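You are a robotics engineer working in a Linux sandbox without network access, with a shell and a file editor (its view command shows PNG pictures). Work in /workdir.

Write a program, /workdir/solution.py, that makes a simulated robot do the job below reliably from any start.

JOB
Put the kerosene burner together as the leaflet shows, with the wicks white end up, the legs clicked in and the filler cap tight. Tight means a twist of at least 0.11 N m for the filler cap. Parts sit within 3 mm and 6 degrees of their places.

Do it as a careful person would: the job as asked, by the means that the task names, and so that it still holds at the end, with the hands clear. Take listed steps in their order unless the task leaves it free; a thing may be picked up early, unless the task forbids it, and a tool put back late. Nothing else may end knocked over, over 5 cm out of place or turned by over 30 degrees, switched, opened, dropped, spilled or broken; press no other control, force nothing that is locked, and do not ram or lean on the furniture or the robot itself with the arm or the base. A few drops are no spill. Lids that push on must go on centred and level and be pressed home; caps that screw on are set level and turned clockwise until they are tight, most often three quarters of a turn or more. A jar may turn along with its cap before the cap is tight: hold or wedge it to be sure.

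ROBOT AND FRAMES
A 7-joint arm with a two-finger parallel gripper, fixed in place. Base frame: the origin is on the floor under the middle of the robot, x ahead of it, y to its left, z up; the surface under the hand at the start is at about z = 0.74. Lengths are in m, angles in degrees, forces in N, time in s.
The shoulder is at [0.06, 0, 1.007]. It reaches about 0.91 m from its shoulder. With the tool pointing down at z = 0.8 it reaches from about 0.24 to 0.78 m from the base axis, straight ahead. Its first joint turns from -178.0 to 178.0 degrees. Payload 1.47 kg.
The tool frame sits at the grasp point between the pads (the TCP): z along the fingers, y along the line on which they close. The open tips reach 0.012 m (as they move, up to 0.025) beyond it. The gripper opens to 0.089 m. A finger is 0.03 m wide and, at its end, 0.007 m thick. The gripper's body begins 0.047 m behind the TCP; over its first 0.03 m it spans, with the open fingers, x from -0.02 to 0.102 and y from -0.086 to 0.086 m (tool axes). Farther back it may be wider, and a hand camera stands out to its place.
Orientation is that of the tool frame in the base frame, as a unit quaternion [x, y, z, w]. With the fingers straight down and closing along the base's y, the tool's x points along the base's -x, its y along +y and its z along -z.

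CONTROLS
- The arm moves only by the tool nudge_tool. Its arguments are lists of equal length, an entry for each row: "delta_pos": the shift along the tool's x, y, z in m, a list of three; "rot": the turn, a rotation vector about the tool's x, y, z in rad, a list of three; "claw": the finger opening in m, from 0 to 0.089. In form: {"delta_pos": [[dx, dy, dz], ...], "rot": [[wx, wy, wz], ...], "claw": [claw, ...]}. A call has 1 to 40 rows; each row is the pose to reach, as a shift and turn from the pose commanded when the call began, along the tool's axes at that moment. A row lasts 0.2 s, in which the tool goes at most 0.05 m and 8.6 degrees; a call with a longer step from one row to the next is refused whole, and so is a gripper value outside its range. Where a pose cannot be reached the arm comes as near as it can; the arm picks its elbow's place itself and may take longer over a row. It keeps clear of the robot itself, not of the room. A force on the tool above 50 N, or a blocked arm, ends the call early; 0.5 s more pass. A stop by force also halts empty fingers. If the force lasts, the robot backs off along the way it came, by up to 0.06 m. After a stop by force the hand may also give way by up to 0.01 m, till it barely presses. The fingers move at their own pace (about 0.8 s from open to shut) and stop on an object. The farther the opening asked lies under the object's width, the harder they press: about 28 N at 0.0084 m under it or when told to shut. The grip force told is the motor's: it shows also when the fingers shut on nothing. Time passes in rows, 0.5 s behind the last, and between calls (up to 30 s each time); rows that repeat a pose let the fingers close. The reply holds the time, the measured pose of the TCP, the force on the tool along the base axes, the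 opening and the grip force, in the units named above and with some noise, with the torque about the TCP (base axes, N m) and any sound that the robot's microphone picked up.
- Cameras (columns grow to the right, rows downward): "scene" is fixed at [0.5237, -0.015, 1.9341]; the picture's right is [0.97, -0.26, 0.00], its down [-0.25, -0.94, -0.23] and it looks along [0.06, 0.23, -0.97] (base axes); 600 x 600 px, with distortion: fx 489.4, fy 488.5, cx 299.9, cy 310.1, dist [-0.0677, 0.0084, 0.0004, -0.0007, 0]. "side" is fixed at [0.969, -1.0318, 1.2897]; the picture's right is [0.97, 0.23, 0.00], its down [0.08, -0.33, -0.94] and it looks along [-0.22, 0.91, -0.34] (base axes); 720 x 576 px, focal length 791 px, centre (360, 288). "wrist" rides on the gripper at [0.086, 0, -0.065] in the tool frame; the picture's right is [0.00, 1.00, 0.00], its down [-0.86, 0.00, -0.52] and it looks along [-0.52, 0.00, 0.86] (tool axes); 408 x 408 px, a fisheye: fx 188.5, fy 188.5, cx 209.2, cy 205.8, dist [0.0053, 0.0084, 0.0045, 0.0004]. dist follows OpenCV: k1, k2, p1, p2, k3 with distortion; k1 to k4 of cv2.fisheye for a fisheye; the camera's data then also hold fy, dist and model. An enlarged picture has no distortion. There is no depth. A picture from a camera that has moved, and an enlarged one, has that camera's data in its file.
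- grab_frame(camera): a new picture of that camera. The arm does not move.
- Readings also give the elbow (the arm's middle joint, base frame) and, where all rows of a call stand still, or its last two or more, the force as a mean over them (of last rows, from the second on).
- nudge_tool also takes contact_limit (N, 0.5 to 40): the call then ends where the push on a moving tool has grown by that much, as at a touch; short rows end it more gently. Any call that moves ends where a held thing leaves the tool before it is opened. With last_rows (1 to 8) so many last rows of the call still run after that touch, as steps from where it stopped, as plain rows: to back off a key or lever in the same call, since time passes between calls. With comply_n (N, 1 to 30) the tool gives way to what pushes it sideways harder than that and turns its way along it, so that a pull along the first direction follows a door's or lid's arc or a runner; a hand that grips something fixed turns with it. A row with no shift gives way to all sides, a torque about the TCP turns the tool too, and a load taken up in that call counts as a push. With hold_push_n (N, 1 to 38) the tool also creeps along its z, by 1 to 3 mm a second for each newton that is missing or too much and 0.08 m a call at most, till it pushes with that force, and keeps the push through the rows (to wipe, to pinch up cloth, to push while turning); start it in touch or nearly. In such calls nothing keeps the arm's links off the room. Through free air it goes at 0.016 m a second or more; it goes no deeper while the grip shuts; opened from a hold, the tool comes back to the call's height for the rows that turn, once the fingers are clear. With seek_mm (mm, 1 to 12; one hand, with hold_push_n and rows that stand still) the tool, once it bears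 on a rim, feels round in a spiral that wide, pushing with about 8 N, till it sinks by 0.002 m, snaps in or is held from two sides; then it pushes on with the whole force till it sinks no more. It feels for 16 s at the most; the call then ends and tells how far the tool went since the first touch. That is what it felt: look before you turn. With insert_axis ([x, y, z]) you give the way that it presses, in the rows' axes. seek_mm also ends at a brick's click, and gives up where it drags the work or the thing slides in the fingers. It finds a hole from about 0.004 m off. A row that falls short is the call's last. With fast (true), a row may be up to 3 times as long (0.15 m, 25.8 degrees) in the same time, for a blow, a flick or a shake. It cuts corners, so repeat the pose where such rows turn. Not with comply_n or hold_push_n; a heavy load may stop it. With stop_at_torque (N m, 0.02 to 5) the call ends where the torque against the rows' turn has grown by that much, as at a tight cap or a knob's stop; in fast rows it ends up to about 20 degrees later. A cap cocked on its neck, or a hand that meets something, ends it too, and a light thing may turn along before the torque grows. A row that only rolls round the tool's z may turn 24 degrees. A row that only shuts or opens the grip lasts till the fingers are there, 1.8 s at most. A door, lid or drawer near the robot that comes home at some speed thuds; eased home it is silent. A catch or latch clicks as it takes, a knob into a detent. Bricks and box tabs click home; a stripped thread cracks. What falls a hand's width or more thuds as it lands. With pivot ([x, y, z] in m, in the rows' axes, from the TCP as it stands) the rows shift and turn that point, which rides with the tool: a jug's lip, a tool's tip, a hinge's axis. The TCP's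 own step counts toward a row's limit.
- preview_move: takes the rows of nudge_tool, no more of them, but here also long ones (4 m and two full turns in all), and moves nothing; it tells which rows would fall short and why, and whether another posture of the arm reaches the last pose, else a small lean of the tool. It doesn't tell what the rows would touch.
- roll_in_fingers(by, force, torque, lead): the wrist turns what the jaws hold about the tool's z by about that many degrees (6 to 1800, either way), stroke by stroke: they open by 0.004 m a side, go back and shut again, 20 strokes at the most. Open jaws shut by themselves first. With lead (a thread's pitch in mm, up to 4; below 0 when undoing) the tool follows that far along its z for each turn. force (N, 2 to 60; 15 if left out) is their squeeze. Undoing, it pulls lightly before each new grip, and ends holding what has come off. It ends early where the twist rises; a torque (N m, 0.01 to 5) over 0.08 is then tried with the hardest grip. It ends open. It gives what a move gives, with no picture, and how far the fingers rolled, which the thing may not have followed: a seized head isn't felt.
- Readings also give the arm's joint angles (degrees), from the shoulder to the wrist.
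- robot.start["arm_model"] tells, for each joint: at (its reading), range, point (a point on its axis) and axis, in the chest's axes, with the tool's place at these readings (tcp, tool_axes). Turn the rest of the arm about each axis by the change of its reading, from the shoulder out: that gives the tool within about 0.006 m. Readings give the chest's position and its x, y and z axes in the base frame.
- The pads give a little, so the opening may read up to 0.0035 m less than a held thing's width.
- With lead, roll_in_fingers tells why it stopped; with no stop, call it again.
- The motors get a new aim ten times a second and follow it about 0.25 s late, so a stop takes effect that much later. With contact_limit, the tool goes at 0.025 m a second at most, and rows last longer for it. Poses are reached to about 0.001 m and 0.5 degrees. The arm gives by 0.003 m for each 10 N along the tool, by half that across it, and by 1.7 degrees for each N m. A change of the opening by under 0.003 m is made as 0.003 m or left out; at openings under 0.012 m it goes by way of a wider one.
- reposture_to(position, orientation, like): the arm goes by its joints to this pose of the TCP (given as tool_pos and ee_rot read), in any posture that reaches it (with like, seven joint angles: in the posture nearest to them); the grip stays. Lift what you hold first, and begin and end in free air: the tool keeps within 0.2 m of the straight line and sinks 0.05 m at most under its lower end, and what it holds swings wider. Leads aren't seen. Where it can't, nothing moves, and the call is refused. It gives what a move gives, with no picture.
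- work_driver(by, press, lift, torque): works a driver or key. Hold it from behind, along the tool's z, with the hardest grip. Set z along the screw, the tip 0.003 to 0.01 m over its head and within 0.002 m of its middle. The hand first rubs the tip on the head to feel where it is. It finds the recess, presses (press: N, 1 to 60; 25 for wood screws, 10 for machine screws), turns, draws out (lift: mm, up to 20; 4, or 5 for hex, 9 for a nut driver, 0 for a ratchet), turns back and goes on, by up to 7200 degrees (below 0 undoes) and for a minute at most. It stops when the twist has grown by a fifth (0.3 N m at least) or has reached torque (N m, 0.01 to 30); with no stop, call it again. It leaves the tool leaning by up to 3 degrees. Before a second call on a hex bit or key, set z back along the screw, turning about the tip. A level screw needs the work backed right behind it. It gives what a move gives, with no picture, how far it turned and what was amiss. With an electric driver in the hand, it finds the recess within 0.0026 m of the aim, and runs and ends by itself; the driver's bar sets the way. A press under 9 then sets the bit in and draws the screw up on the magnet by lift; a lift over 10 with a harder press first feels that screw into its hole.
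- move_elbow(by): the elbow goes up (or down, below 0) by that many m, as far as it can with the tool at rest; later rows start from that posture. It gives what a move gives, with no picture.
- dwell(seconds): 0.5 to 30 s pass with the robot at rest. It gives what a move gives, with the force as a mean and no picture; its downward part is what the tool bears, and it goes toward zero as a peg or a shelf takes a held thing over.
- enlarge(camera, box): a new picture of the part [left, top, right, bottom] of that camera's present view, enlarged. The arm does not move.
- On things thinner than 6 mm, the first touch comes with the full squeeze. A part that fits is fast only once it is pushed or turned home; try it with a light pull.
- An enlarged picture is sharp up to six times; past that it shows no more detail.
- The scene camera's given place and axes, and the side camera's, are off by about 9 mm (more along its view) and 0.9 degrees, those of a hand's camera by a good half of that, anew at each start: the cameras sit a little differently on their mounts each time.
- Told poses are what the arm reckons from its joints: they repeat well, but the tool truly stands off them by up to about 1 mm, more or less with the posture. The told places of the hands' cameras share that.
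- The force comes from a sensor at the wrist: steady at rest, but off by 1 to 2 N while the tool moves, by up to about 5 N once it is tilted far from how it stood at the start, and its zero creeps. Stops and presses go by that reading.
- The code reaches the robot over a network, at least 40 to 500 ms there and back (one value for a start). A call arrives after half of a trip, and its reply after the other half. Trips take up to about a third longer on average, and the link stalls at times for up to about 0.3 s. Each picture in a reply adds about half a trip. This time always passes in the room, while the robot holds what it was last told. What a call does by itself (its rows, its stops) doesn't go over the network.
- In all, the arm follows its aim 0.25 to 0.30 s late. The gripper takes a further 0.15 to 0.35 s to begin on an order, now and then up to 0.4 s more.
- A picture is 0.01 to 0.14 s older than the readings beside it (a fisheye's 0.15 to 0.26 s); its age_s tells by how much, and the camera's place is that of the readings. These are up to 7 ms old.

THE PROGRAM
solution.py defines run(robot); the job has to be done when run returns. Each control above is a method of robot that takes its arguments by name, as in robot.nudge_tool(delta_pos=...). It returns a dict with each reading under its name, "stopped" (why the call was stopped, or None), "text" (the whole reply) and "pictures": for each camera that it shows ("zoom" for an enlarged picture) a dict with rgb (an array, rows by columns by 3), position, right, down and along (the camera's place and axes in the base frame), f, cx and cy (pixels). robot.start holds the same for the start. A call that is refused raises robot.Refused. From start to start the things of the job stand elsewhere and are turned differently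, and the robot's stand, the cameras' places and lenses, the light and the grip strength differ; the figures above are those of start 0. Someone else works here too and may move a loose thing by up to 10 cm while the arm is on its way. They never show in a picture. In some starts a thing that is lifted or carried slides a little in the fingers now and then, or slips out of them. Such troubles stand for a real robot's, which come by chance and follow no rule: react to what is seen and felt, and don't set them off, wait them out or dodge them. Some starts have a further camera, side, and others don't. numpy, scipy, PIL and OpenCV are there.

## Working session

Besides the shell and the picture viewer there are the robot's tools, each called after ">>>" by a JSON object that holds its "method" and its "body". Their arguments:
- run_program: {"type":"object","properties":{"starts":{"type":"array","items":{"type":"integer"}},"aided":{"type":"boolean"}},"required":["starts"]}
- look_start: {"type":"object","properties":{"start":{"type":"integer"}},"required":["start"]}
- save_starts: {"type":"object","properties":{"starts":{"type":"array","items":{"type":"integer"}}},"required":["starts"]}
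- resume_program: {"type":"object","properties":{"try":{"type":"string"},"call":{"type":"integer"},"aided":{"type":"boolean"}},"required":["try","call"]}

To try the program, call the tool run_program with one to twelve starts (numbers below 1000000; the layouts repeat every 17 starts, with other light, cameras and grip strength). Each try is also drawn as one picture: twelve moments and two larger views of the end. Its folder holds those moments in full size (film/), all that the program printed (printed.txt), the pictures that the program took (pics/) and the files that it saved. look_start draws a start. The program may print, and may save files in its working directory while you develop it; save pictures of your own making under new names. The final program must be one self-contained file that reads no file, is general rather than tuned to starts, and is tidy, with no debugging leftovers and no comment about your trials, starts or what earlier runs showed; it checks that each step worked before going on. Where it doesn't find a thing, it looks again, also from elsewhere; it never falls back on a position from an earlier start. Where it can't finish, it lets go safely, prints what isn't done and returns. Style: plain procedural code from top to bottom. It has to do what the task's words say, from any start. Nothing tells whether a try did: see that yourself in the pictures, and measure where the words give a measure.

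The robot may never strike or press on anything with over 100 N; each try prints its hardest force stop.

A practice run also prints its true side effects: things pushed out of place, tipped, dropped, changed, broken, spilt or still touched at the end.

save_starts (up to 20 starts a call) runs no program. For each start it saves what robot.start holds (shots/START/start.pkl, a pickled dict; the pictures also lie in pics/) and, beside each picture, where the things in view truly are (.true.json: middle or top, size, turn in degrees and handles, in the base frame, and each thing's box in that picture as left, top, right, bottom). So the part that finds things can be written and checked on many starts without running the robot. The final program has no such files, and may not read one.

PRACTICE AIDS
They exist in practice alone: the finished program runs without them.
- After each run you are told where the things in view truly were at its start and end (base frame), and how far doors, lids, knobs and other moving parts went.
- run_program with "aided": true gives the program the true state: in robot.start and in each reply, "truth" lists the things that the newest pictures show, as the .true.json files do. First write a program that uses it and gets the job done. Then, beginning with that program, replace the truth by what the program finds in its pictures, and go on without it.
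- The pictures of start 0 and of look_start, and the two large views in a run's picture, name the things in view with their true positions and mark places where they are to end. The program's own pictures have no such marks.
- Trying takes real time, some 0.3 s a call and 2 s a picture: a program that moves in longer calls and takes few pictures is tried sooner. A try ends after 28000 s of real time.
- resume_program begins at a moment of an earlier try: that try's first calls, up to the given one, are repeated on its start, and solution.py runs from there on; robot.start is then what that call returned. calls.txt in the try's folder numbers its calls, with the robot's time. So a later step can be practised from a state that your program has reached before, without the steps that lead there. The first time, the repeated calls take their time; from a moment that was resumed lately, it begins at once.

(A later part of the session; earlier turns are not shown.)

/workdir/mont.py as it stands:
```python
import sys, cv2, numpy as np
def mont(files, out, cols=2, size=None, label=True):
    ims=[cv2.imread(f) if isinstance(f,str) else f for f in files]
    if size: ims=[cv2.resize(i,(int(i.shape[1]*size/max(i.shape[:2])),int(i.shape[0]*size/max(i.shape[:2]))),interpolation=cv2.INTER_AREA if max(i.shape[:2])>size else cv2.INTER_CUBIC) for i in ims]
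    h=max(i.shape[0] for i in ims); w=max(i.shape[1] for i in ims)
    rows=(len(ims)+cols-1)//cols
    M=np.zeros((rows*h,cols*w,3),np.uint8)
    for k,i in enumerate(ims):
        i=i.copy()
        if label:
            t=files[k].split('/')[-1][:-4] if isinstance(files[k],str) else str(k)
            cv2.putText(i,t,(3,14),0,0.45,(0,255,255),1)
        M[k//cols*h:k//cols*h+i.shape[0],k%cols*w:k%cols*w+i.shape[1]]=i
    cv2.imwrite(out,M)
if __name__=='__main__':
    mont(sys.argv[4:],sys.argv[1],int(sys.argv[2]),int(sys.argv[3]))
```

View /workdir/start0/pics/000_scene.png

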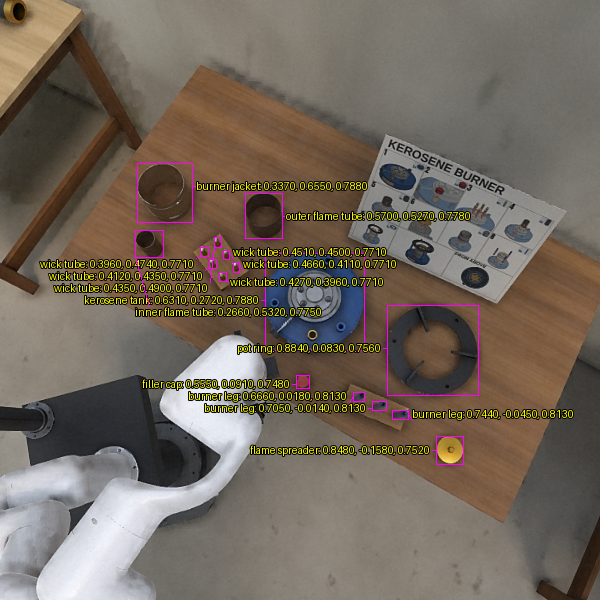

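View /workdir/start0/pics/000_side.png

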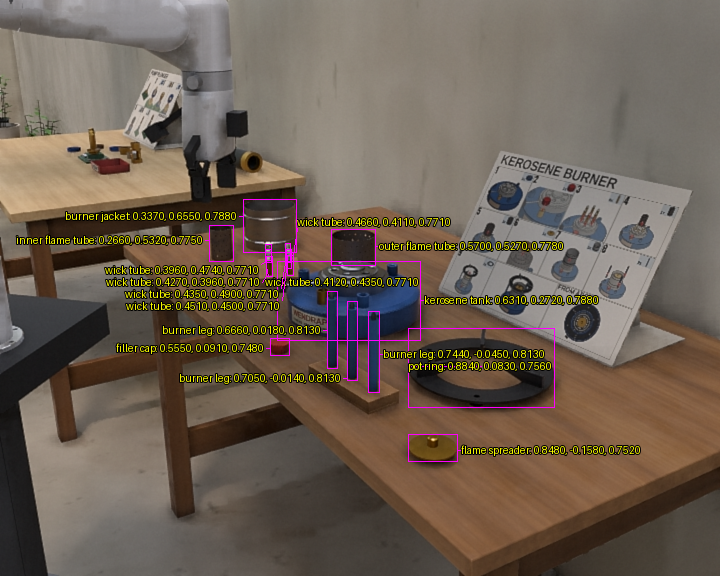

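```bash
cd /workdir && ls old runs runs/005_start7 && cat t_sur.py && head -c 5000 runs/005_start7/printed.txt; ls -la runs/005_start7/*.py 2>/dev/null
```

```text
old:
arm.py
col.py
e1.py
e2.py
e3.py
e4.py
g1.py
g2.py
g3.py
g4.py
g5.py
legs.py

runs:
002_start0
003_start8
004_start7
005_start7
006_start7
007_start0
007_start1
007_start2
007_start3
007_start4
007_start5

runs/005_start7:
calls.txt
film
film.png
log.pkl
pics
printed.txt
solution.py
from dev import *
import sys
def test(name,pic,s):
    reset();v=view_of(pic);t0=time.time();mid=v.frame[:3,3]+v.frame[:3,2]*(.74-v.frame[2,3])/v.frame[2,2]
    (sc,tank),(bs,board),th=read_overview(v,mid,COUNTS);tr=start_truth(s);tt=dict(tr)['tank'];off=(tank-tt)[:2,3]
    o=f'{name} tank {sc:.2f} {np.linalg.norm(off)*1e3:.0f} y{wrap(yaw_of(tank)-yaw_of(tt))/DEG:.0f} bd {bs:.2f} {carry_points(inverse(board),tank[:3,3])[:2].round(2)}'
    for k,f in th:
        n=COUNTS[k];e=[min([np.linalg.norm((T-U)[:2,3]-off) for kk,U in tr if kk==k] or [0])*1e3 for _,T in f[:n]]
        o+=f' | {k[:3]} {f[n-1][0]:.2f}/{f[n][0]:.2f} {max(e):.0f}'+('!!' if max(e)>20 else '')
    print(o,f'{time.time()-t0:.1f}s')
    im=cv2.cvtColor(pic['rgb'],cv2.COLOR_RGB2BGR)
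    for P in [board_points(board)]+[hull_points(k,T) for k,f in th for _,T in f[:-1]]:cv2.polylines(im,[cv2.convexHull(project(v,P)[0].astype(np.int32))],True,(0,255,0),1+len(im)//1000)
    return im
if __name__=='__main__':
  ims=[]
  if sys.argv[1]=='t':
    for s in (0,2,3,4,5):
        L=pickle.load(open(f'runs/007_start{s}/log.pkl','rb'));ims.append(test(s,stitch([l['pic'] for l in L[1:5]]),s))
    mont(ims,'v/a.png',3,660)
  else:
    for s in map(int,sys.argv[1:]):
        c=dict(pickle.load(open(f'shots/{s}/start.pkl','rb'))['pictures']['scene']);K=np.array([[c['f'],0,c['cx']-.5],[0,c['fy'],c['cy']-.5],[0,0,1]]);K2=np.array([[2*c['f'],0,2*c['cx']-.5],[0,2*c['f'],2*c['cy']-.5],[0,0,1]])
        c.update(rgb=cv2.remap(c['rgb'],*cv2.initUndistortRectifyMap(K,c['dist'],None,K2,(1200,1200),cv2.CV_32FC1),cv2.INTER_CUBIC),f=2*c['f'],cx=2*c['cx'],cy=2*c['cy'])
        ims.append(test(s,c,s))
    mont(ims,'v/a.png',4,500)
   err [-0.3  -0.4  -0.77] [-0.23 -0.23  0.  ]   err [-0.2   0.    0.93] [0.34 0.   0.  ]   err [-0.1   0.3   0.13] [-0.23  0.34  0.  ]
cap down t23.6 p[0.5642, -0.0095, 0.7685] F[0.3, 0.4, 0.2] T[-0.06, 0.04, -0.01] gap0.0501 gf0.0 stop=None []
cap grip t25.2 p[0.5642, -0.0095, 0.7685] F[0.1, 0.4, 0.1] T[-0.06, 0.01, 0.0] gap0.0304 gf27.1 stop=None ['mean force: [0.24, 0.36, 0.08]']
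cap dwell t26.4 p[0.5642, -0.0095, 0.7685] F[0.2, 0.3, 0.1] T[-0.05, 0.03, 0.0] gap0.0304 gf27.2 stop=None ['mean force: [0.23, 0.34, 0.08]']
cap lift t28.6 p[0.5637, -0.0096, 0.8089] F[0.1, 0.5, 0.0] T[-0.07, 0.02, -0.01] gap0.0304 gf27.0 stop=None []
cap dwell t29.7 p[0.5637, -0.0096, 0.8088] F[0.2, 0.5, 0.1] T[-0.07, 0.02, 0.0] gap0.0304 gf27.1 stop=None ['mean force: [0.12, 0.45, 0.06]']
   err [ 0.5  -0.78 -0.67] [-0.2  -0.11 -0.05]   err [0.   0.72 0.53] [-0.2  -0.11 -0.05]   err [ 0.8  -0.78 -0.77] [-0.01  0.26 -0.15]
cap nominal touch z 0.8466717477313466
cap put t43.1 p[0.4647, 0.4818, 0.8398] F[0.0, 3.0, 0.4] T[0.01, -0.02, -0.01] gap0.0304 gf27.7 stop=stopped in row 7: the force on the tool changed by as much as was asked; the commanded pose now lies on the row's line, as far along as the tool got ["stopped in row 7: the force on the tool changed by as much as was asked; the commanded pose now lies on the row's line, as far along as the tool got"]
cap dwell t44.3 p[0.4646, 0.4818, 0.8398] F[-0.2, 2.8, 0.4] T[0.01, -0.1, -0.01] gap0.0304 gf26.7 stop=None ['mean force: [-0.22, 2.83, 0.43]']
roll t94.7 p[0.4659, 0.4764, 0.8346] F[0.6, 2.5, 1.1] T[0.02, -0.01, -0.03] gap0.0452 gf0.1 stop=the twist at the wrist rose to the torque asked for ['mean force: [0.67, 1.37, 0.12]', 'fingers rolled: 673.0', 'strokes: 6', 'stopped: the twist at the wrist rose to the torque asked for']
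   truth [([0.415, 0.4, 0.788], 129.0, 0, [0.74, 0.837]), ([0.465, 0.476, 0.814], 92.0, 0, [0.806, 0.822])]
   err [ 0.2   0.3  -0.62] [-0.11 -0.02  0.18]   err [0.4  0.3  0.78] [0.   0.   0.18]   err [ 0.   -0.5  -0.32] [ 0.    0.   -0.29]
wick down t106.1 p[0.2007, 0.5792, 0.803] F[0.0, 0.2, 0.2] T[-0.02, -0.01, 0.0] gap0.0244 gf0.0 stop=None []
wick grip t107.8 p[0.2017, 0.5791, 0.8032] F[-0.2, 0.0, 0.4] T[-0.01, -0.04, -0.01] gap0.012 gf26.9 stop=None ['mean force: [-0.19, 0.06, 0.3]']
wick dwell t109.0 p[0.2016, 0.5791, 0.8033] F[-0.1, 0.1, 0.3] T[-0.02, -0.03, -0.01] gap0.012 gf27.0 stop=None ['mean force: [-0.23, 0.05, 0.33]']
wick lift t110.9 p[0.2005, 0.5801, 0.8433] F[0.2, -0.2, -0.1] T[0.02, 0.02, -0.01] gap0.012 gf26.9 stop=None []
wick dwell t112.0 p[0.2006, 0.58, 0.843] F[0.2, -0.1, -0.1] T[0.02, 0.02, 0.0] gap0.012 gf26.7 stop=None ['mean force: [0.17, -0.11, -0.09]']
   err [ 0.42  0.04 -1.22] [ 0.35  0.21 -0.27]   err [-0.18  0.54  0.78] [ 0.01 -0.26  0.09]   err [-0.58 -0.66 -0.22] [-0.21  0.35  0.09]
wick nominal touch z 0.888918120870984
wick put t122.8 p[0.3907, 0.4266, 0.8882] F[-0.3, -0.5, 0.4] T[-0.06, 0.02, 0.0] gap0.012 gf26.9 stop=stopped in row 5: the force on the tool changed by as much as was asked; the commanded pose now lies on the row's line, as far along as the tool got ["stopped in row 5: the force on the tool changed by as much as was asked; the commanded pose now lies on the row's line, as far along as the tool got"]
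wick dwell t123.9 p[0.3908, 0.4269, 0.8886] F[-0.2, -0.2, 0.5] T[-0.05, 0.01, -0.01] gap0.012 gf27.4 stop=None ['mean force: [-0.28, -0.27, 0.35]']
open t125.5 p[0.3907, 0.4269, 0.8886] F[0.0, 0.1, 0.2] T[-0.02, 0.01, 0.0] gap0.0216 gf0.0 stop=None ['mean force: [-0.07, 0.1, 0.23]']
   err [-0.7   0.3  -0.32] [ 0.19 -0.31 -0.18]   err [ 0.3  -0.1  -0.12] [-0.14  0.09  0.29]   err [ 0.2  -0.1  -0.12] [-0.14  0.09 -0.18]
wick down t138.9 p[0.2192, 0.5417, 0.8033] F[0.1, 0.1, 0.1] T[-0.01, 0.0, 0.0] gap0.0248 gf0.1 stop=None []
wick grip t140.6 p[0.2191, 0.5416, 0.8034] F[0.2, 0.0, 0.1] T[0.01, 0.02, -0.01] gap0.012 gf26.9 stop=None ['mean force: [0.15, 0.03, 0.06]']
wick dwell t141.7 p[0.2191, 0.5416, 0.8034] F[0.1, 0.0, 0.0] T[-0.01, 0.01, 0.0] gap0.012 gf27.1 stop=None ['mean force: [0.15, 0.04, 0.09]']
wick lift t143.6 p[0.2196, 0.5412, 0.8424] F[0.1, -0.1, 0.2] T[0.01, 0.01, 0.0] gap0.012 gf26.7 stop=None []
wick dwell t144.8 p[0.2196, 0.5412, 0.8422] F[0.1, 0.0, 0.2] T[0.0, 0.01, -0.01] gap0.012 gf27.3 stop=None ['mean force: [0.12, -0.01, 0.15]']
   err [ 0.11  0.3  -0.22] [-0.02  0.23  0.03]   err [ 0.21  0.3  -0.02] [-0.02  0.23  0.03]   err [-0.19 -0.8  -0.02] [-0.19 -0.48 -0.08]
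wick nominal touch z 0.888918120870984
wick put t153.8 p[0.379, 0.3942, 0.8882] F[0.1, -0.6, 0.1] T[-0.01, 0.03, -0.01] gap0.012 gf26.9 stop=stopped in row 4: the force on the tool changed by as much as was asked; the commanded pose now lies on the row's line, as far along as the tool got ["stopped in row 4: the force on the tool changed by as much as was asked; the commanded pose now lies on the row's line, as far along as the tool got"]
wick dwell t154.9 p[0.3791, 0.3944, 0.8885] F[0.1, -0.3, 0.0] T[0.01, 0.04, -0.01]-rw-r--r-- 1 agent agent 8063 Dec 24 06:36 runs/005_start7/solution.py
```

```bash
cd /workdir && python3 - <<'E'
import pickle,numpy as np
np.set_printoptions(precision=4,suppress=True,linewidth=200)
s=pickle.load(open('shots/0/start.pkl','rb'))
print(s.keys()); print(s['arm_model']); print({k:(v if k!='rgb' else v.shape) for k,v in s['pictures']['wrist'].items()})
E
python3 -c "
import json
t=json.load(open('/workdir/shots/0/pics/000_scene.true.json'))
print(t.keys())
for x in t['things']: print({k:v for k,v in x.items() if k!='box'})
" | cut -c1-220
```

```text
dict_keys(['stopped', 'text', 'time_s', 'tool_pos', 'ee_rot', 'wrist_force', 'torque', 'finger_gap', 'finger_force', 'joint angles', 'elbow', 'chest position', 'chest axes', 'pictures', 'arm_model'])
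{'at': [91.45, -37.1, -62.27, 121.91, -32.9, 79.45, -138.37], 'range': [[-175.0, 175.0], [-116.0, 118.0], [-175.0, 175.0], [-3.0, 181.0], [-175.0, 175.0], [-95.0, 178.0], [-175.0, 175.0]], 'point': [[0.06, 0.0, 0.0], [0.06, 0.0, 0.0], [0.0645, -0.1767, 0.2337], [0.1104, -0.156, 0.2484], [0.3991, 0.044, 0.2496], [0.3991, 0.044, 0.2496], [0.4559, 0.0944, 0.1526]], 'axis': [[0.0, 0.0, 1.0], [-0.9997, -0.0253, 0.0], [0.0152, -0.603, 0.7976], [-0.483, 0.694, 0.5339], [0.7351, 0.6527, -0.1833], [-0.664, 0.7478, 0.0], [-0.0001, -0.0001, -1.0]], 'slides': [False, False, False, False, False, False, False], 'tcp': [0.4559, 0.0944, 0.0028], 'tool_axes': [[-1.0, 0.0005, 0.0001], [0.0005, 1.0, -0.0001], [-0.0001, -0.0001, -1.0]]}
{'position': array([0.3696, 0.0935, 1.0742]), 'right': array([-0.001 ,  1.    , -0.0005]), 'down': array([0.8561, 0.0012, 0.5169]), 'along': array([ 0.5169,  0.0001, -0.8561]), 'f': 188.5, 'cx': 209.2, 'cy': 205.8, 'fy': 188.5, 'dist': array([0.0053, 0.0084, 0.0045, 0.0004]), 'model': 'fisheye', 'age_s': 0.234, 'rgb': (408, 408, 3)}
dict_keys(['time_s', 'things'])
{'name': 'kerosene tank', 'centre': [0.631, 0.272, 0.788], 'size': [0.24, 0.248, 0.097], 'yaw': -36.0, 'tilt': 0, 'foot_top_z': [0.74, 0.837]}
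{'name': 'wick tube', 'centre': [0.396, 0.474, 0.771], 'size': [0.012, 0.012, 0.055], 'yaw': -69.0, 'tilt': 0, 'foot_top_z': [0.744, 0.799]}
{'name': 'wick tube', 'centre': [0.412, 0.435, 0.771], 'size': [0.012, 0.012, 0.055], 'yaw': -69.0, 'tilt': 0, 'foot_top_z': [0.744, 0.799]}
{'name': 'wick tube', 'centre': [0.427, 0.396, 0.771], 'size': [0.012, 0.012, 0.055], 'yaw': -69.0, 'tilt': 0, 'foot_top_z': [0.744, 0.799]}
{'name': 'wick tube', 'centre': [0.435, 0.49, 0.771], 'size': [0.012, 0.012, 0.055], 'yaw': -69.0, 'tilt': 0, 'foot_top_z': [0.744, 0.799]}
{'name': 'wick tube', 'centre': [0.451, 0.45, 0.771], 'size': [0.012, 0.012, 0.055], 'yaw': -69.0, 'tilt': 0, 'foot_top_z': [0.744, 0.799]}
{'name': 'wick tube', 'centre': [0.466, 0.411, 0.771], 'size': [0.012, 0.012, 0.055], 'yaw': -69.0, 'tilt': 0, 'foot_top_z': [0.744, 0.799]}
{'name': 'inner flame tube', 'centre': [0.266, 0.532, 0.775], 'size': [0.052, 0.052, 0.07], 'yaw': -16.0, 'tilt': 0, 'foot_top_z': [0.74, 0.81]}
{'name': 'outer flame tube', 'centre': [0.57, 0.527, 0.778], 'size': [0.097, 0.097, 0.076], 'yaw': -126.0, 'tilt': 0, 'foot_top_z': [0.74, 0.816]}
{'name': 'burner jacket', 'centre': [0.337, 0.655, 0.788], 'size': [0.122, 0.122, 0.096], 'yaw': 169.0, 'tilt': 0, 'foot_top_z': [0.74, 0.836]}
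{'name': 'flame spreader', 'centre': [0.848, -0.158, 0.752], 'size': [0.062, 0.062, 0.024], 'yaw': 173.0, 'tilt': 0, 'foot_top_z': [0.74, 0.763]}
{'name': 'pot ring', 'centre': [0.884, 0.083, 0.756], 'size': [0.222, 0.224, 0.032], 'yaw': -57.0, 'tilt': 0, 'foot_top_z': [0.74, 0.772]}
{'name': 'burner leg', 'centre': [0.666, 0.018, 0.813], 'size': [0.015, 0.015, 0.135], 'yaw': -39.0, 'tilt': 0, 'foot_top_z': [0.746, 0.881]}
{'name': 'burner leg', 'centre': [0.705, -0.014, 0.813], 'size': [0.015, 0.015, 0.135], 'yaw': -39.0, 'tilt': 0, 'foot_top_z': [0.746, 0.881]}
{'name': 'burner leg', 'centre': [0.744, -0.045, 0.813], 'size': [0.015, 0.015, 0.135], 'yaw': -39.0, 'tilt': 0, 'foot_top_z': [0.746, 0.881]}
{'name': 'filler cap', 'centre': [0.555, 0.091, 0.748], 'size': [0.032, 0.03, 0.016], 'yaw': -95.0, 'tilt': 0, 'foot_top_z': [0.74, 0.756]}
```

```bash
cd /workdir && cat runs/005_start7/solution.py; grep -v '^   err' runs/005_start7/printed.txt | cut -c1-190 | sed -n '44,140p' | grep -v dwell | grep -v 'wick'
```

```text
import pickle, time
import numpy as np, cv2
from scipy.spatial.transform import Rotation as Rot
S={}
LOG=[]
def note(r,tag=''):
    if 'tool_pos' in r:
        S['p']=np.array(r['tool_pos']);S['R']=Rot.from_quat(r['ee_rot']).as_matrix();S['q']=np.array(r['joint angles']);S['r']=r
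    return r
def brief(r):
    return f"t{r['time_s']} p{r['tool_pos']} q{r['ee_rot']} F{r['wrist_force']} T{r['torque']} gap{r['finger_gap']} gf{r['finger_force']} j{r['joint angles']} stop={r['stopped']}"
def ori(psi,tilt=0):
    c,s=np.cos(np.radians(psi)),np.sin(np.radians(psi))
    return np.array([[c,s,0],[s,-c,0],[0,0,-1.]])@Rot.from_rotvec([0,np.radians(tilt),0]).as_matrix()
def rows(p,R,step=0.04,turn=8.):
    d=S['R'].T@(np.array(p)-S['p']);w=Rot.from_matrix(S['R'].T@R).as_rotvec()
    n=int(max(1,np.ceil(np.linalg.norm(d)/step),np.ceil(np.degrees(np.linalg.norm(w))/turn)))
    return [(d*(k+1)/n).tolist() for k in range(n)],[(w*(k+1)/n).tolist() for k in range(n)]
def move(p,R=None,claw=None,step=0.04,hold=1,**kw):
    if R is None:R=S['R']
    if claw is not None:S['claw']=claw
    d,w=rows(p,R,step);d+=d[-1:]*hold;w+=w[-1:]*hold
    return note(S['robot'].nudge_tool(delta_pos=d,rot=w,claw=[S['claw']]*len(d),**kw))
def grip(c,n=2):
    S['claw']=c
    return note(S['robot'].nudge_tool(delta_pos=[[0,0,0]]*n,rot=[[0,0,0]]*n,claw=[c]*n))
def az(p): return np.degrees(np.arctan2(p[1],p[0]-.06))
def jump(p,R):
    a=az(p);psi=np.degrees(np.arctan2(R[1,0],R[0,0]))
    return note(S['robot'].reposture_to(position=list(map(float,p)),orientation=Rot.from_matrix(R).as_quat().tolist(),like=[a,20,0,80,0,80,float((a-psi+180)%360-180)]))
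def fish(P):
    c=S['robot'].start['pictures']['wrist']
    v=S['R'].T@(np.array(P)-S['p'])-[.086,0,-.065]
    v=np.array([[0,1,0],[-.856,0,-.517],[-.517,0,.856]])@v
    th=np.arctan2(np.hypot(*v[:2]),v[2]);k=c['dist']
    td=th*(1+k[0]*th**2+k[1]*th**4+k[2]*th**6+k[3]*th**8)
    return np.array([c['cx'],c['cy']])+c['f']*td*v[:2]/max(1e-9,np.hypot(*v[:2])),np.linalg.norm(v)
def zoom(P,rad,tag=''):
    u,d=fish(P);h=max(34,188.5*np.arctan(rad/d))
    u=np.clip(u,h,408-h)
    r=S['robot'].enlarge(camera='wrist',box=[int(u[0]-h),int(u[1]-h),int(u[0]+h),int(u[1]+h)])
    LOG.append(dict(tag=tag,pic=r['pictures']['zoom'],p=S['p'],R=S['R'],q=S['q'],gap=S['r']['finger_gap']))
    return r
def begin(robot):
    S['robot']=robot;S['claw']=min(.089,robot.start['finger_gap']) if robot.start['finger_force']<1 else 0.;note(robot.start)
    T={}
    for t in robot.start.get('truth',[]):T.setdefault(t['name'],[]).append(t)
    return T
def end():
    pickle.dump(LOG,open('log.pkl','wb'))
def ext(g): return .012+np.sqrt(.055**2-(g/2-.009)**2)-.042
def say(tag,r):
    extra=[l for l in r['text'].split('\n') if not l.startswith(('time_s','tool_pos','ee_rot','wrist_force','torque:','finger_','joint','elbow','chest'))]
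    print(tag,f"t{r['time_s']} p{r['tool_pos']} F{r['wrist_force']} T{r['torque']} gap{r['finger_gap']} gf{r['finger_force']} stop={r['stopped']}",extra);return r
def fine(p,R,n=2):
    for k in range(n+1):
        move(p,R,hold=1)
        e=(S['p']-p)*1e3;w=np.degrees(Rot.from_matrix(R.T@S['R']).as_rotvec())
        print('   err',e.round(2),w.round(2),end='')
        if abs(e).max()<.25 and abs(w).max()<.15:break
    print()
def travel(p,R,z):
    move([*S['p'][:2],max(z,S['p'][2])]);move([p[0],p[1],z],R);fine(np.array(p),R)
def truth(name):
    r=S['robot'].grab_frame(camera='wrist')
    print('   truth',[(t['centre'],t['yaw'],t['tilt'],t['foot_top_z']) for t in r.get('truth',[]) if t['name'] in name])
def pick(name,p,psi,w,opening,z=.95,tilt=0):
    R=ori(psi,tilt);p=np.array(p);S['claw']=opening
    travel(p+[0,0,.03],R,z);zoom(S['p']+[0,0,-.04],.05,name+' pre');say(name+' down',move(p,R,step=.005,contact_limit=5));say(name+' grip',grip(0));say(name+' dwell',S['robot'].dwell(seconds=.5))
    zoom(S['p']+[0,0,-.04],.06,name+' held0')
    say(name+' lift',move(p+[0,0,.04],R,step=.01));say(name+' dwell',S['robot'].dwell(seconds=.5))
def put(name,p,psi,depth,z=.97,limit=4,tilt=0):
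    R=ori(psi,tilt);p=np.array(p)
    travel(p+[0,0,.006],R,z);zoom(S['p']+[0,0,-.04],.06,name+' hover');print(name,'nominal touch z',p[2])
    say(name+' put',move(p-[0,0,depth],R,step=.003,contact_limit=limit));say(name+' dwell',S['robot'].dwell(seconds=.5))
def run(robot):
    T=begin(robot)
    def at(n,k=0):return np.array(T[n][k]['centre'][:2])+[.0005,-.0008]
    C=np.array([.4133,.4008]);Y=np.degrees(2.2632);a0=az(C)
    def pol(r,a):return C+r*np.array([np.cos(np.radians(a+Y)),np.sin(np.radians(a+Y))])
    def near(psi,per=180):return a0+(psi-a0+per/2)%per-per/2
    side=robot.start['pictures']['side'];h=np.degrees(np.arctan2(side['along'][1],side['along'][0]))
    P=np.array([.42,.3,.98]);jump(P,ori(a0))
    for psi,g in[(h,.089),(h,.012),(h-90,.012)]:
        move(P,ori(psi),claw=g,hold=5);X=np.array([side['right'],side['down'],side['along']])@(P+[0,0,.09]-side['position']);u=X[:2]/X[2]*side['f']+[side['cx'],side['cy']]
        hh=.16/X[2]*side['f']
        r=robot.enlarge(camera='side',box=[int(u[0]-hh*1.25),max(0,int(u[1]-hh)),int(u[0]+hh*1.25),int(u[1]+hh)]);LOG.append(dict(tag='hand',pic=r['pictures']['zoom'],p=S['p'],R=S['R']))
    pick('cap',[.5638,-.0093,.744+ext(.03)],0,.03,.05)
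    n=pol(.095,-73);put('cap',[*n,.818+.004+ext(.03)],near(Y-73),.015);zoom([*n,.82],.04,'cap on')
    say('roll',note(robot.roll_in_fingers(by=720,force=20,torque=.18,lead=3)));S['claw']=S['r']['finger_gap']
    zoom([*n,.82],.04,'cap done');truth(['filler cap','kerosene tank'])
    for k in range(6):
        w=at('wick tube',k);tip=.778
        pick('wick',[*w,tip+ext(.012)],25,.012,.024)
        put('wick',[*pol(.0345,60*k),.83+tip-.744+ext(.012)],near(Y+60*k),.035)
        say('open',grip(.022));move(S['p']+[0,0,.04],step=.01)
    truth(['wick tube','kerosene tank']);zoom([*C,.85],.07,'wicks')
    pick('inner',[.033,.5174,.792+ext(.048)],93,.048,.07)
    put('inner',[*C,.837+.052+ext(.048)],a0,.012,z=1.0);say('open',grip(.062));move(S['p']+[0,0,.04],step=.01)
    o=np.array([.3454,.6393]);b=az(o)+90;d=np.array([np.sin(np.radians(b)),-np.cos(np.radians(b))])
    pick('outer',[*(o-.0457*d),.801+ext(0)],b,.0015,.02)
    b=a0+90;d=np.array([np.sin(np.radians(b)),-np.cos(np.radians(b))])
    put('outer',[*(C-.0457*d),.830+.061+ext(0)],b,.012,z=1.02);say('open',grip(.012));move(S['p']+[0,0,.04],step=.01)
    truth(['inner flame tube','outer flame tube','kerosene tank']);zoom([*C,.88],.08,'tubes')
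    pick('spreader',[.6455,.0364,.752+ext(.014)],4,.014,.03,z=.97)
    put('spreader',[*C,.900+.012+ext(.014)],a0,.012);say('open',grip(.026));move(S['p']+[0,0,.04],step=.01)
    o=np.array([.0882,.6652]);b=az(o)+90;d=np.array([np.sin(np.radians(b)),-np.cos(np.radians(b))])
    pick('jacket',[*(o-.0582*d),.824+ext(0)],b,.0015,.02,z=.97)
    b=a0+90;d=np.array([np.sin(np.radians(b)),-np.cos(np.radians(b))])
    put('jacket',[*(C-.0582*d),.824+.084+ext(0)],b,.012,z=1.04);say('open',grip(.012));move(S['p']+[0,0,.04],step=.01)
    truth(['flame spreader','burner jacket','kerosene tank']);zoom([*C,.88],.1,'jacket')
    for k in range(3):
        w=at('burner leg',k);tip=.842
        pick('leg',[*w,tip+ext(.015)],43,.015,.03,z=1.0)
        put('leg',[*pol(.097,90+120*k),.815+tip-.746+ext(.015)],near(Y+90+120*k),.022,z=1.08,limit=30)
        say('back',move(S['p']+[0,0,.01],step=.002,contact_limit=3))
        say('open',grip(.028));move(S['p']+[0,0,.05],step=.01)
    truth(['burner leg','kerosene tank'])
    o=np.array([.714,.236]);ya=np.degrees(-.7227);b=ya+150+120
    d=np.array([np.cos(np.radians(b)),np.sin(np.radians(b))])
    pick('ring',[*(o+.06*d),.756+ext(.006)],b-180,.006,.025,z=1.0)
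    zoom([*o,.79],.13,'ring held');truth(['pot ring'])
    b=near(Y+150+180,120);d=-np.array([np.cos(np.radians(b)),np.sin(np.radians(b))])
    put('ring',[*(C+.06*d),.937+.016+ext(.006)],b,.02,z=1.02,limit=6);zoom([*C,.93],.13,'ring on');say('open',grip(.025));move(S['p']+[0,0,.05],step=.01)
    truth(['pot ring','kerosene tank']);zoom([*C,.93],.13,'end')
    end()
open t216.1 p[0.4354, 0.3745, 0.8886] F[0.4, 0.1, 0.4] T[-0.02, 0.04, -0.01] gap0.0216 gf0.0 stop=None ['mean force: [0.27, 0.0, 0.37]']
open t247.3 p[0.4473, 0.4065, 0.8881] F[0.5, -0.1, 0.3] T[0.02, 0.07, 0.0] gap0.0216 gf0.1 stop=None ['mean force: [0.44, -0.23, 0.46]']
open t276.1 p[0.4254, 0.4336, 0.8893] F[0.4, -0.3, 0.2] T[0.05, 0.06, -0.01] gap0.0216 gf0.0 stop=None ['mean force: [0.43, -0.36, 0.33]']
   truth [([0.415, 0.399, 0.788], 129.0, 0, [0.74, 0.837]), ([0.39, 0.423, 0.833], 44.0, 0, [0.806, 0.861]), ([0.377, 0.391, 0.833], -74.0, 0, [0.806, 0.861]), ([-0.214, -1.693, 0.006], 147.
inner down t289.4 p[0.0332, 0.5179, 0.82] F[0.2, -0.5, 0.6] T[0.05, 0.02, -0.01] gap0.0699 gf0.1 stop=stopped in row 7: the force on the tool changed by as much as was asked; the commanded p
inner grip t291.9 p[0.0334, 0.5183, 0.8204] F[0.3, -0.1, 0.2] T[0.01, 0.04, -0.01] gap0.0 gf22.3 stop=None ['mean force: [0.3, -0.1, 0.96]']
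inner lift t295.0 p[0.0329, 0.5173, 0.8548] F[0.6, 0.1, -0.1] T[0.0, 0.09, -0.01] gap0.0 gf21.5 stop=None []
inner nominal touch z 0.9119150262212918
inner put t307.2 p[0.4126, 0.4004, 0.8995] F[0.4, -0.1, 0.3] T[0.02, 0.05, 0.0] gap0.0 gf22.2 stop=None []
open t310.5 p[0.4126, 0.4007, 0.8994] F[0.5, -0.3, 0.0] T[0.04, 0.08, -0.02] gap0.0616 gf0.0 stop=None ['mean force: [0.47, -0.22, 0.19]']
outer down t324.0 p[0.3269, 0.5971, 0.8259] F[0.3, -0.3, 0.1] T[0.05, 0.06, 0.0] gap0.02 gf0.1 stop=None []
outer grip t325.5 p[0.3269, 0.5971, 0.8261] F[0.1, -0.4, 0.4] T[0.02, 0.0, 0.0] gap0.0052 gf25.5 stop=None ['mean force: [0.19, -0.39, 0.28]']
outer lift t328.6 p[0.3266, 0.5978, 0.8651] F[0.2, -0.2, -0.8] T[-0.03, 0.05, 0.0] gap0.0052 gf25.7 stop=None []
outer nominal touch z 0.9152586398650021
outer put t339.1 p[0.3831, 0.3665, 0.9158] F[0.5, -0.3, 0.4] T[0.01, 0.14, 0.0] gap0.0052 gf25.7 stop=stopped in row 4: the force on the tool changed by as much as was asked; the commanded p
open t341.8 p[0.3832, 0.3666, 0.9159] F[0.6, -0.5, 0.0] T[0.07, 0.09, -0.01] gap0.012 gf0.0 stop=None ['mean force: [0.58, -0.44, 0.02]']
   truth [([0.415, 0.399, 0.788], 129.0, 0, [0.74, 0.837]), ([0.117, 0.509, 0.775], -17.0, 0, [0.74, 0.81]), ([0.412, 0.397, 0.862], -50.0, 0, [0.824, 0.9])]
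spreader down t356.2 p[0.6458, 0.0369, 0.7774] F[0.3, -0.2, 0.1] T[0.03, 0.05, 0.0] gap0.03 gf0.0 stop=None []
spreader grip t357.9 p[0.6461, 0.0367, 0.7776] F[0.7, -0.3, 0.5] T[0.0, 0.04, 0.0] gap0.014 gf26.0 stop=None ['mean force: [0.41, -0.24, 0.33]']
spreader lift t361.0 p[0.6449, 0.0362, 0.8161] F[0.1, -0.1, -0.5] T[0.01, 0.02, 0.0] gap0.014 gf27.0 stop=None []
spreader nominal touch z 0.9369636243346452
spreader put t372.6 p[0.4136, 0.4012, 0.9249] F[0.3, -0.4, -0.3] T[0.05, 0.05, -0.01] gap0.014 gf27.3 stop=None []
open t375.3 p[0.4136, 0.4012, 0.9251] F[0.4, -0.4, -0.1] T[0.05, 0.05, -0.01] gap0.0256 gf0.0 stop=None ['mean force: [0.32, -0.28, -0.16]']
jacket down t387.2 p[0.0863, 0.6077, 0.8482] F[0.5, -0.1, 0.1] T[0.02, 0.07, 0.0] gap0.0196 gf0.1 stop=None []
jacket grip t388.9 p[0.086, 0.6078, 0.8482] F[0.1, 0.1, 0.2] T[-0.03, 0.04, 0.01] gap0.0044 gf25.5 stop=None ['mean force: [0.26, 0.03, 0.2]']
jacket lift t392.2 p[0.0858, 0.6068, 0.8883] F[0.4, -0.1, -1.6] T[-0.07, 0.07, -0.01] gap0.0044 gf25.3 stop=None []
jacket nominal touch z 0.932258639865002
jacket put t403.7 p[0.3756, 0.3579, 0.9323] F[0.2, 0.0, 0.1] T[-0.01, 0.07, -0.01] gap0.0044 gf25.3 stop=stopped in row 5: the force on the tool changed by as much as was asked; the commande
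open t406.3 p[0.3749, 0.3574, 0.9322] F[0.0, -0.4, 0.5] T[0.0, 0.06, -0.01] gap0.012 gf0.4 stop=None ['mean force: [0.04, -0.4, -0.08]']
   truth [([0.415, 0.399, 0.788], 129.0, 0, [0.74, 0.837]), ([0.412, 0.397, 0.866], -33.0, 0, [0.818, 0.914]), ([0.411, 0.394, 0.852], 118.0, 12, [0.832, 0.873])]
leg down t419.7 p[0.4854, 0.1916, 0.8665] F[0.2, -0.1, -0.1] T[0.01, 0.03, 0.0] gap0.03 gf0.0 stop=None []
leg grip t421.4 p[0.4853, 0.1916, 0.8666] F[0.1, 0.0, 0.0] T[0.03, 0.06, 0.0] gap0.0148 gf26.6 stop=None ['mean force: [0.17, -0.05, -0.04]']
leg lift t424.8 p[0.4862, 0.1907, 0.9072] F[0.4, -0.2, -0.7] T[0.03, 0.05, -0.01] gap0.0148 gf26.7 stop=None []
leg nominal touch z 0.9359795416495991
leg put t437.0 p[0.342, 0.3421, 0.9251] F[0.8, -0.3, 17.3] T[0.07, 0.06, 0.0] gap0.0148 gf27.1 stop=None []
back t440.2 p[0.339, 0.3394, 0.9249] F[1.1, 0.8, 2.5] T[0.11, -0.03, 0.0] gap0.0148 gf26.9 stop=None []
open t442.0 p[0.3389, 0.3393, 0.9241] F[0.5, -0.1, -0.1] T[0.01, 0.07, -0.01] gap0.0276 gf0.1 stop=None ['mean force: [0.57, -0.04, 0.95]', 'heard: thud']
leg down t454.4 p[0.5196, 0.1553, 0.8667] F[0.3, -0.3, -0.1] T[0.03, 0.05, 0.0] gap0.0308 gf0.1 stop=None []
leg grip t455.9 p[0.5196, 0.1554, 0.8668] F[0.4, 0.0, -0.1] T[0.04, 0.09, 0.0] gap0.0148 gf27.1 stop=None ['mean force: [0.43, -0.15, 0.0]']
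leg lift t459.2 p[0.5198, 0.1545, 0.9073] F[0.3, 0.1, -0.4] T[-0.01, 0.04, -0.01] gap0.0148 gf27.0 stop=None []
leg nominal touch z 0.9359795416495991
leg put t471.9 p[0.5073, 0.3678, 0.9291] F[-0.8, -3.4, 20.0] T[-0.32, 0.22, 0.01] gap0.0152 gf27.3 stop=None []
back t475.1 p[0.5068, 0.3669, 0.9291] F[1.5, -0.9, 6.5] T[-0.03, -0.04, 0.0] gap0.0148 gf26.7 stop=None []
open t477.0 p[0.5066, 0.3668, 0.9292] F[0.5, -0.3, 0.3] T[0.04, 0.08, 0.0] gap0.0276 gf0.0 stop=None ['mean force: [0.55, -0.38, 0.35]']
leg down t489.6 p[0.5536, 0.1183, 0.8678] F[0.5, -0.3, 0.0] T[0.04, 0.07, -0.01] gap0.0308 gf0.0 stop=None []
leg grip t491.3 p[0.5536, 0.1184, 0.868] F[0.3, -0.1, 0.2] T[0.06, 0.1, -0.01] gap0.0148 gf27.3 stop=None ['mean force: [0.36, -0.15, 0.1]']
leg lift t494.4 p[0.5528, 0.1187, 0.906] F[0.3, -0.3, -0.6] T[0.04, 0.05, -0.01] gap0.0148 gf26.7 stop=None []
leg nominal touch z 0.9359795416495991
leg put t509.1 p[0.3968, 0.4988, 0.9233] F[-2.0, -2.0, 13.1] T[-0.12, 0.34, -0.02] gap0.0152 gf27.0 stop=None []
back t512.4 p[0.3966, 0.4968, 0.924] F[-0.7, 0.4, 0.6] T[0.13, 0.23, -0.01] gap0.0148 gf26.9 stop=None []
open t514.1 p[0.3975, 0.4966, 0.9238] F[0.5, -0.1, 0.2] T[0.01, 0.07, -0.01] gap0.0276 gf0.0 stop=None ['mean force: [0.01, 0.08, 0.28]']
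   truth [([0.415, 0.399, 0.788], 129.0, 0, [0.74, 0.837]), ([0.32, 0.588, 0.008], 161.0, 90, [0.0, 0.015]), ([0.535, 0.22, 0.748], -110.0, 90, [0.74, 0.755]), ([0.397, 0.492, 0.87], -1.0, 0
ring down t529.4 p[0.6744, 0.1911, 0.7808] F[0.5, -0.1, 0.2] T[0.01, 0.08, 0.0] gap0.0248 gf0.2 stop=None []
ring grip t531.1 p[0.6743, 0.191, 0.7808] F[0.4, 0.6, 0.3] T[-0.16, -0.04, 0.04] gap0.006 gf26.4 stop=None ['mean force: [-0.03, 0.06, 0.39]']
ring lift t534.3 p[0.6751, 0.1909, 0.821] F[0.0, -0.1, -2.4] T[-0.1, 0.1, -0.01] gap0.006 gf26.2 stop=None []
   truth [([0.715, 0.236, 0.795], -42.0, 0, [0.779, 0.812])]
```

```bash
cd /workdir && python3 - <<'E'
from dev import *
import glob
ims=[cv2.imread(f'shots/{s}/pics/000_scene.png') for s in range(17)]
mont(ims,'v/a.png',6,330)
E
ls start0/pics; ls runs/005_start7/pics | head -5
```

```text
000_scene.json
000_scene.png
000_side.json
000_side.png
000_wrist.json
000_wrist.png
000_scene.json
000_scene.png
000_side.json
000_side.png
000_wrist.json
```

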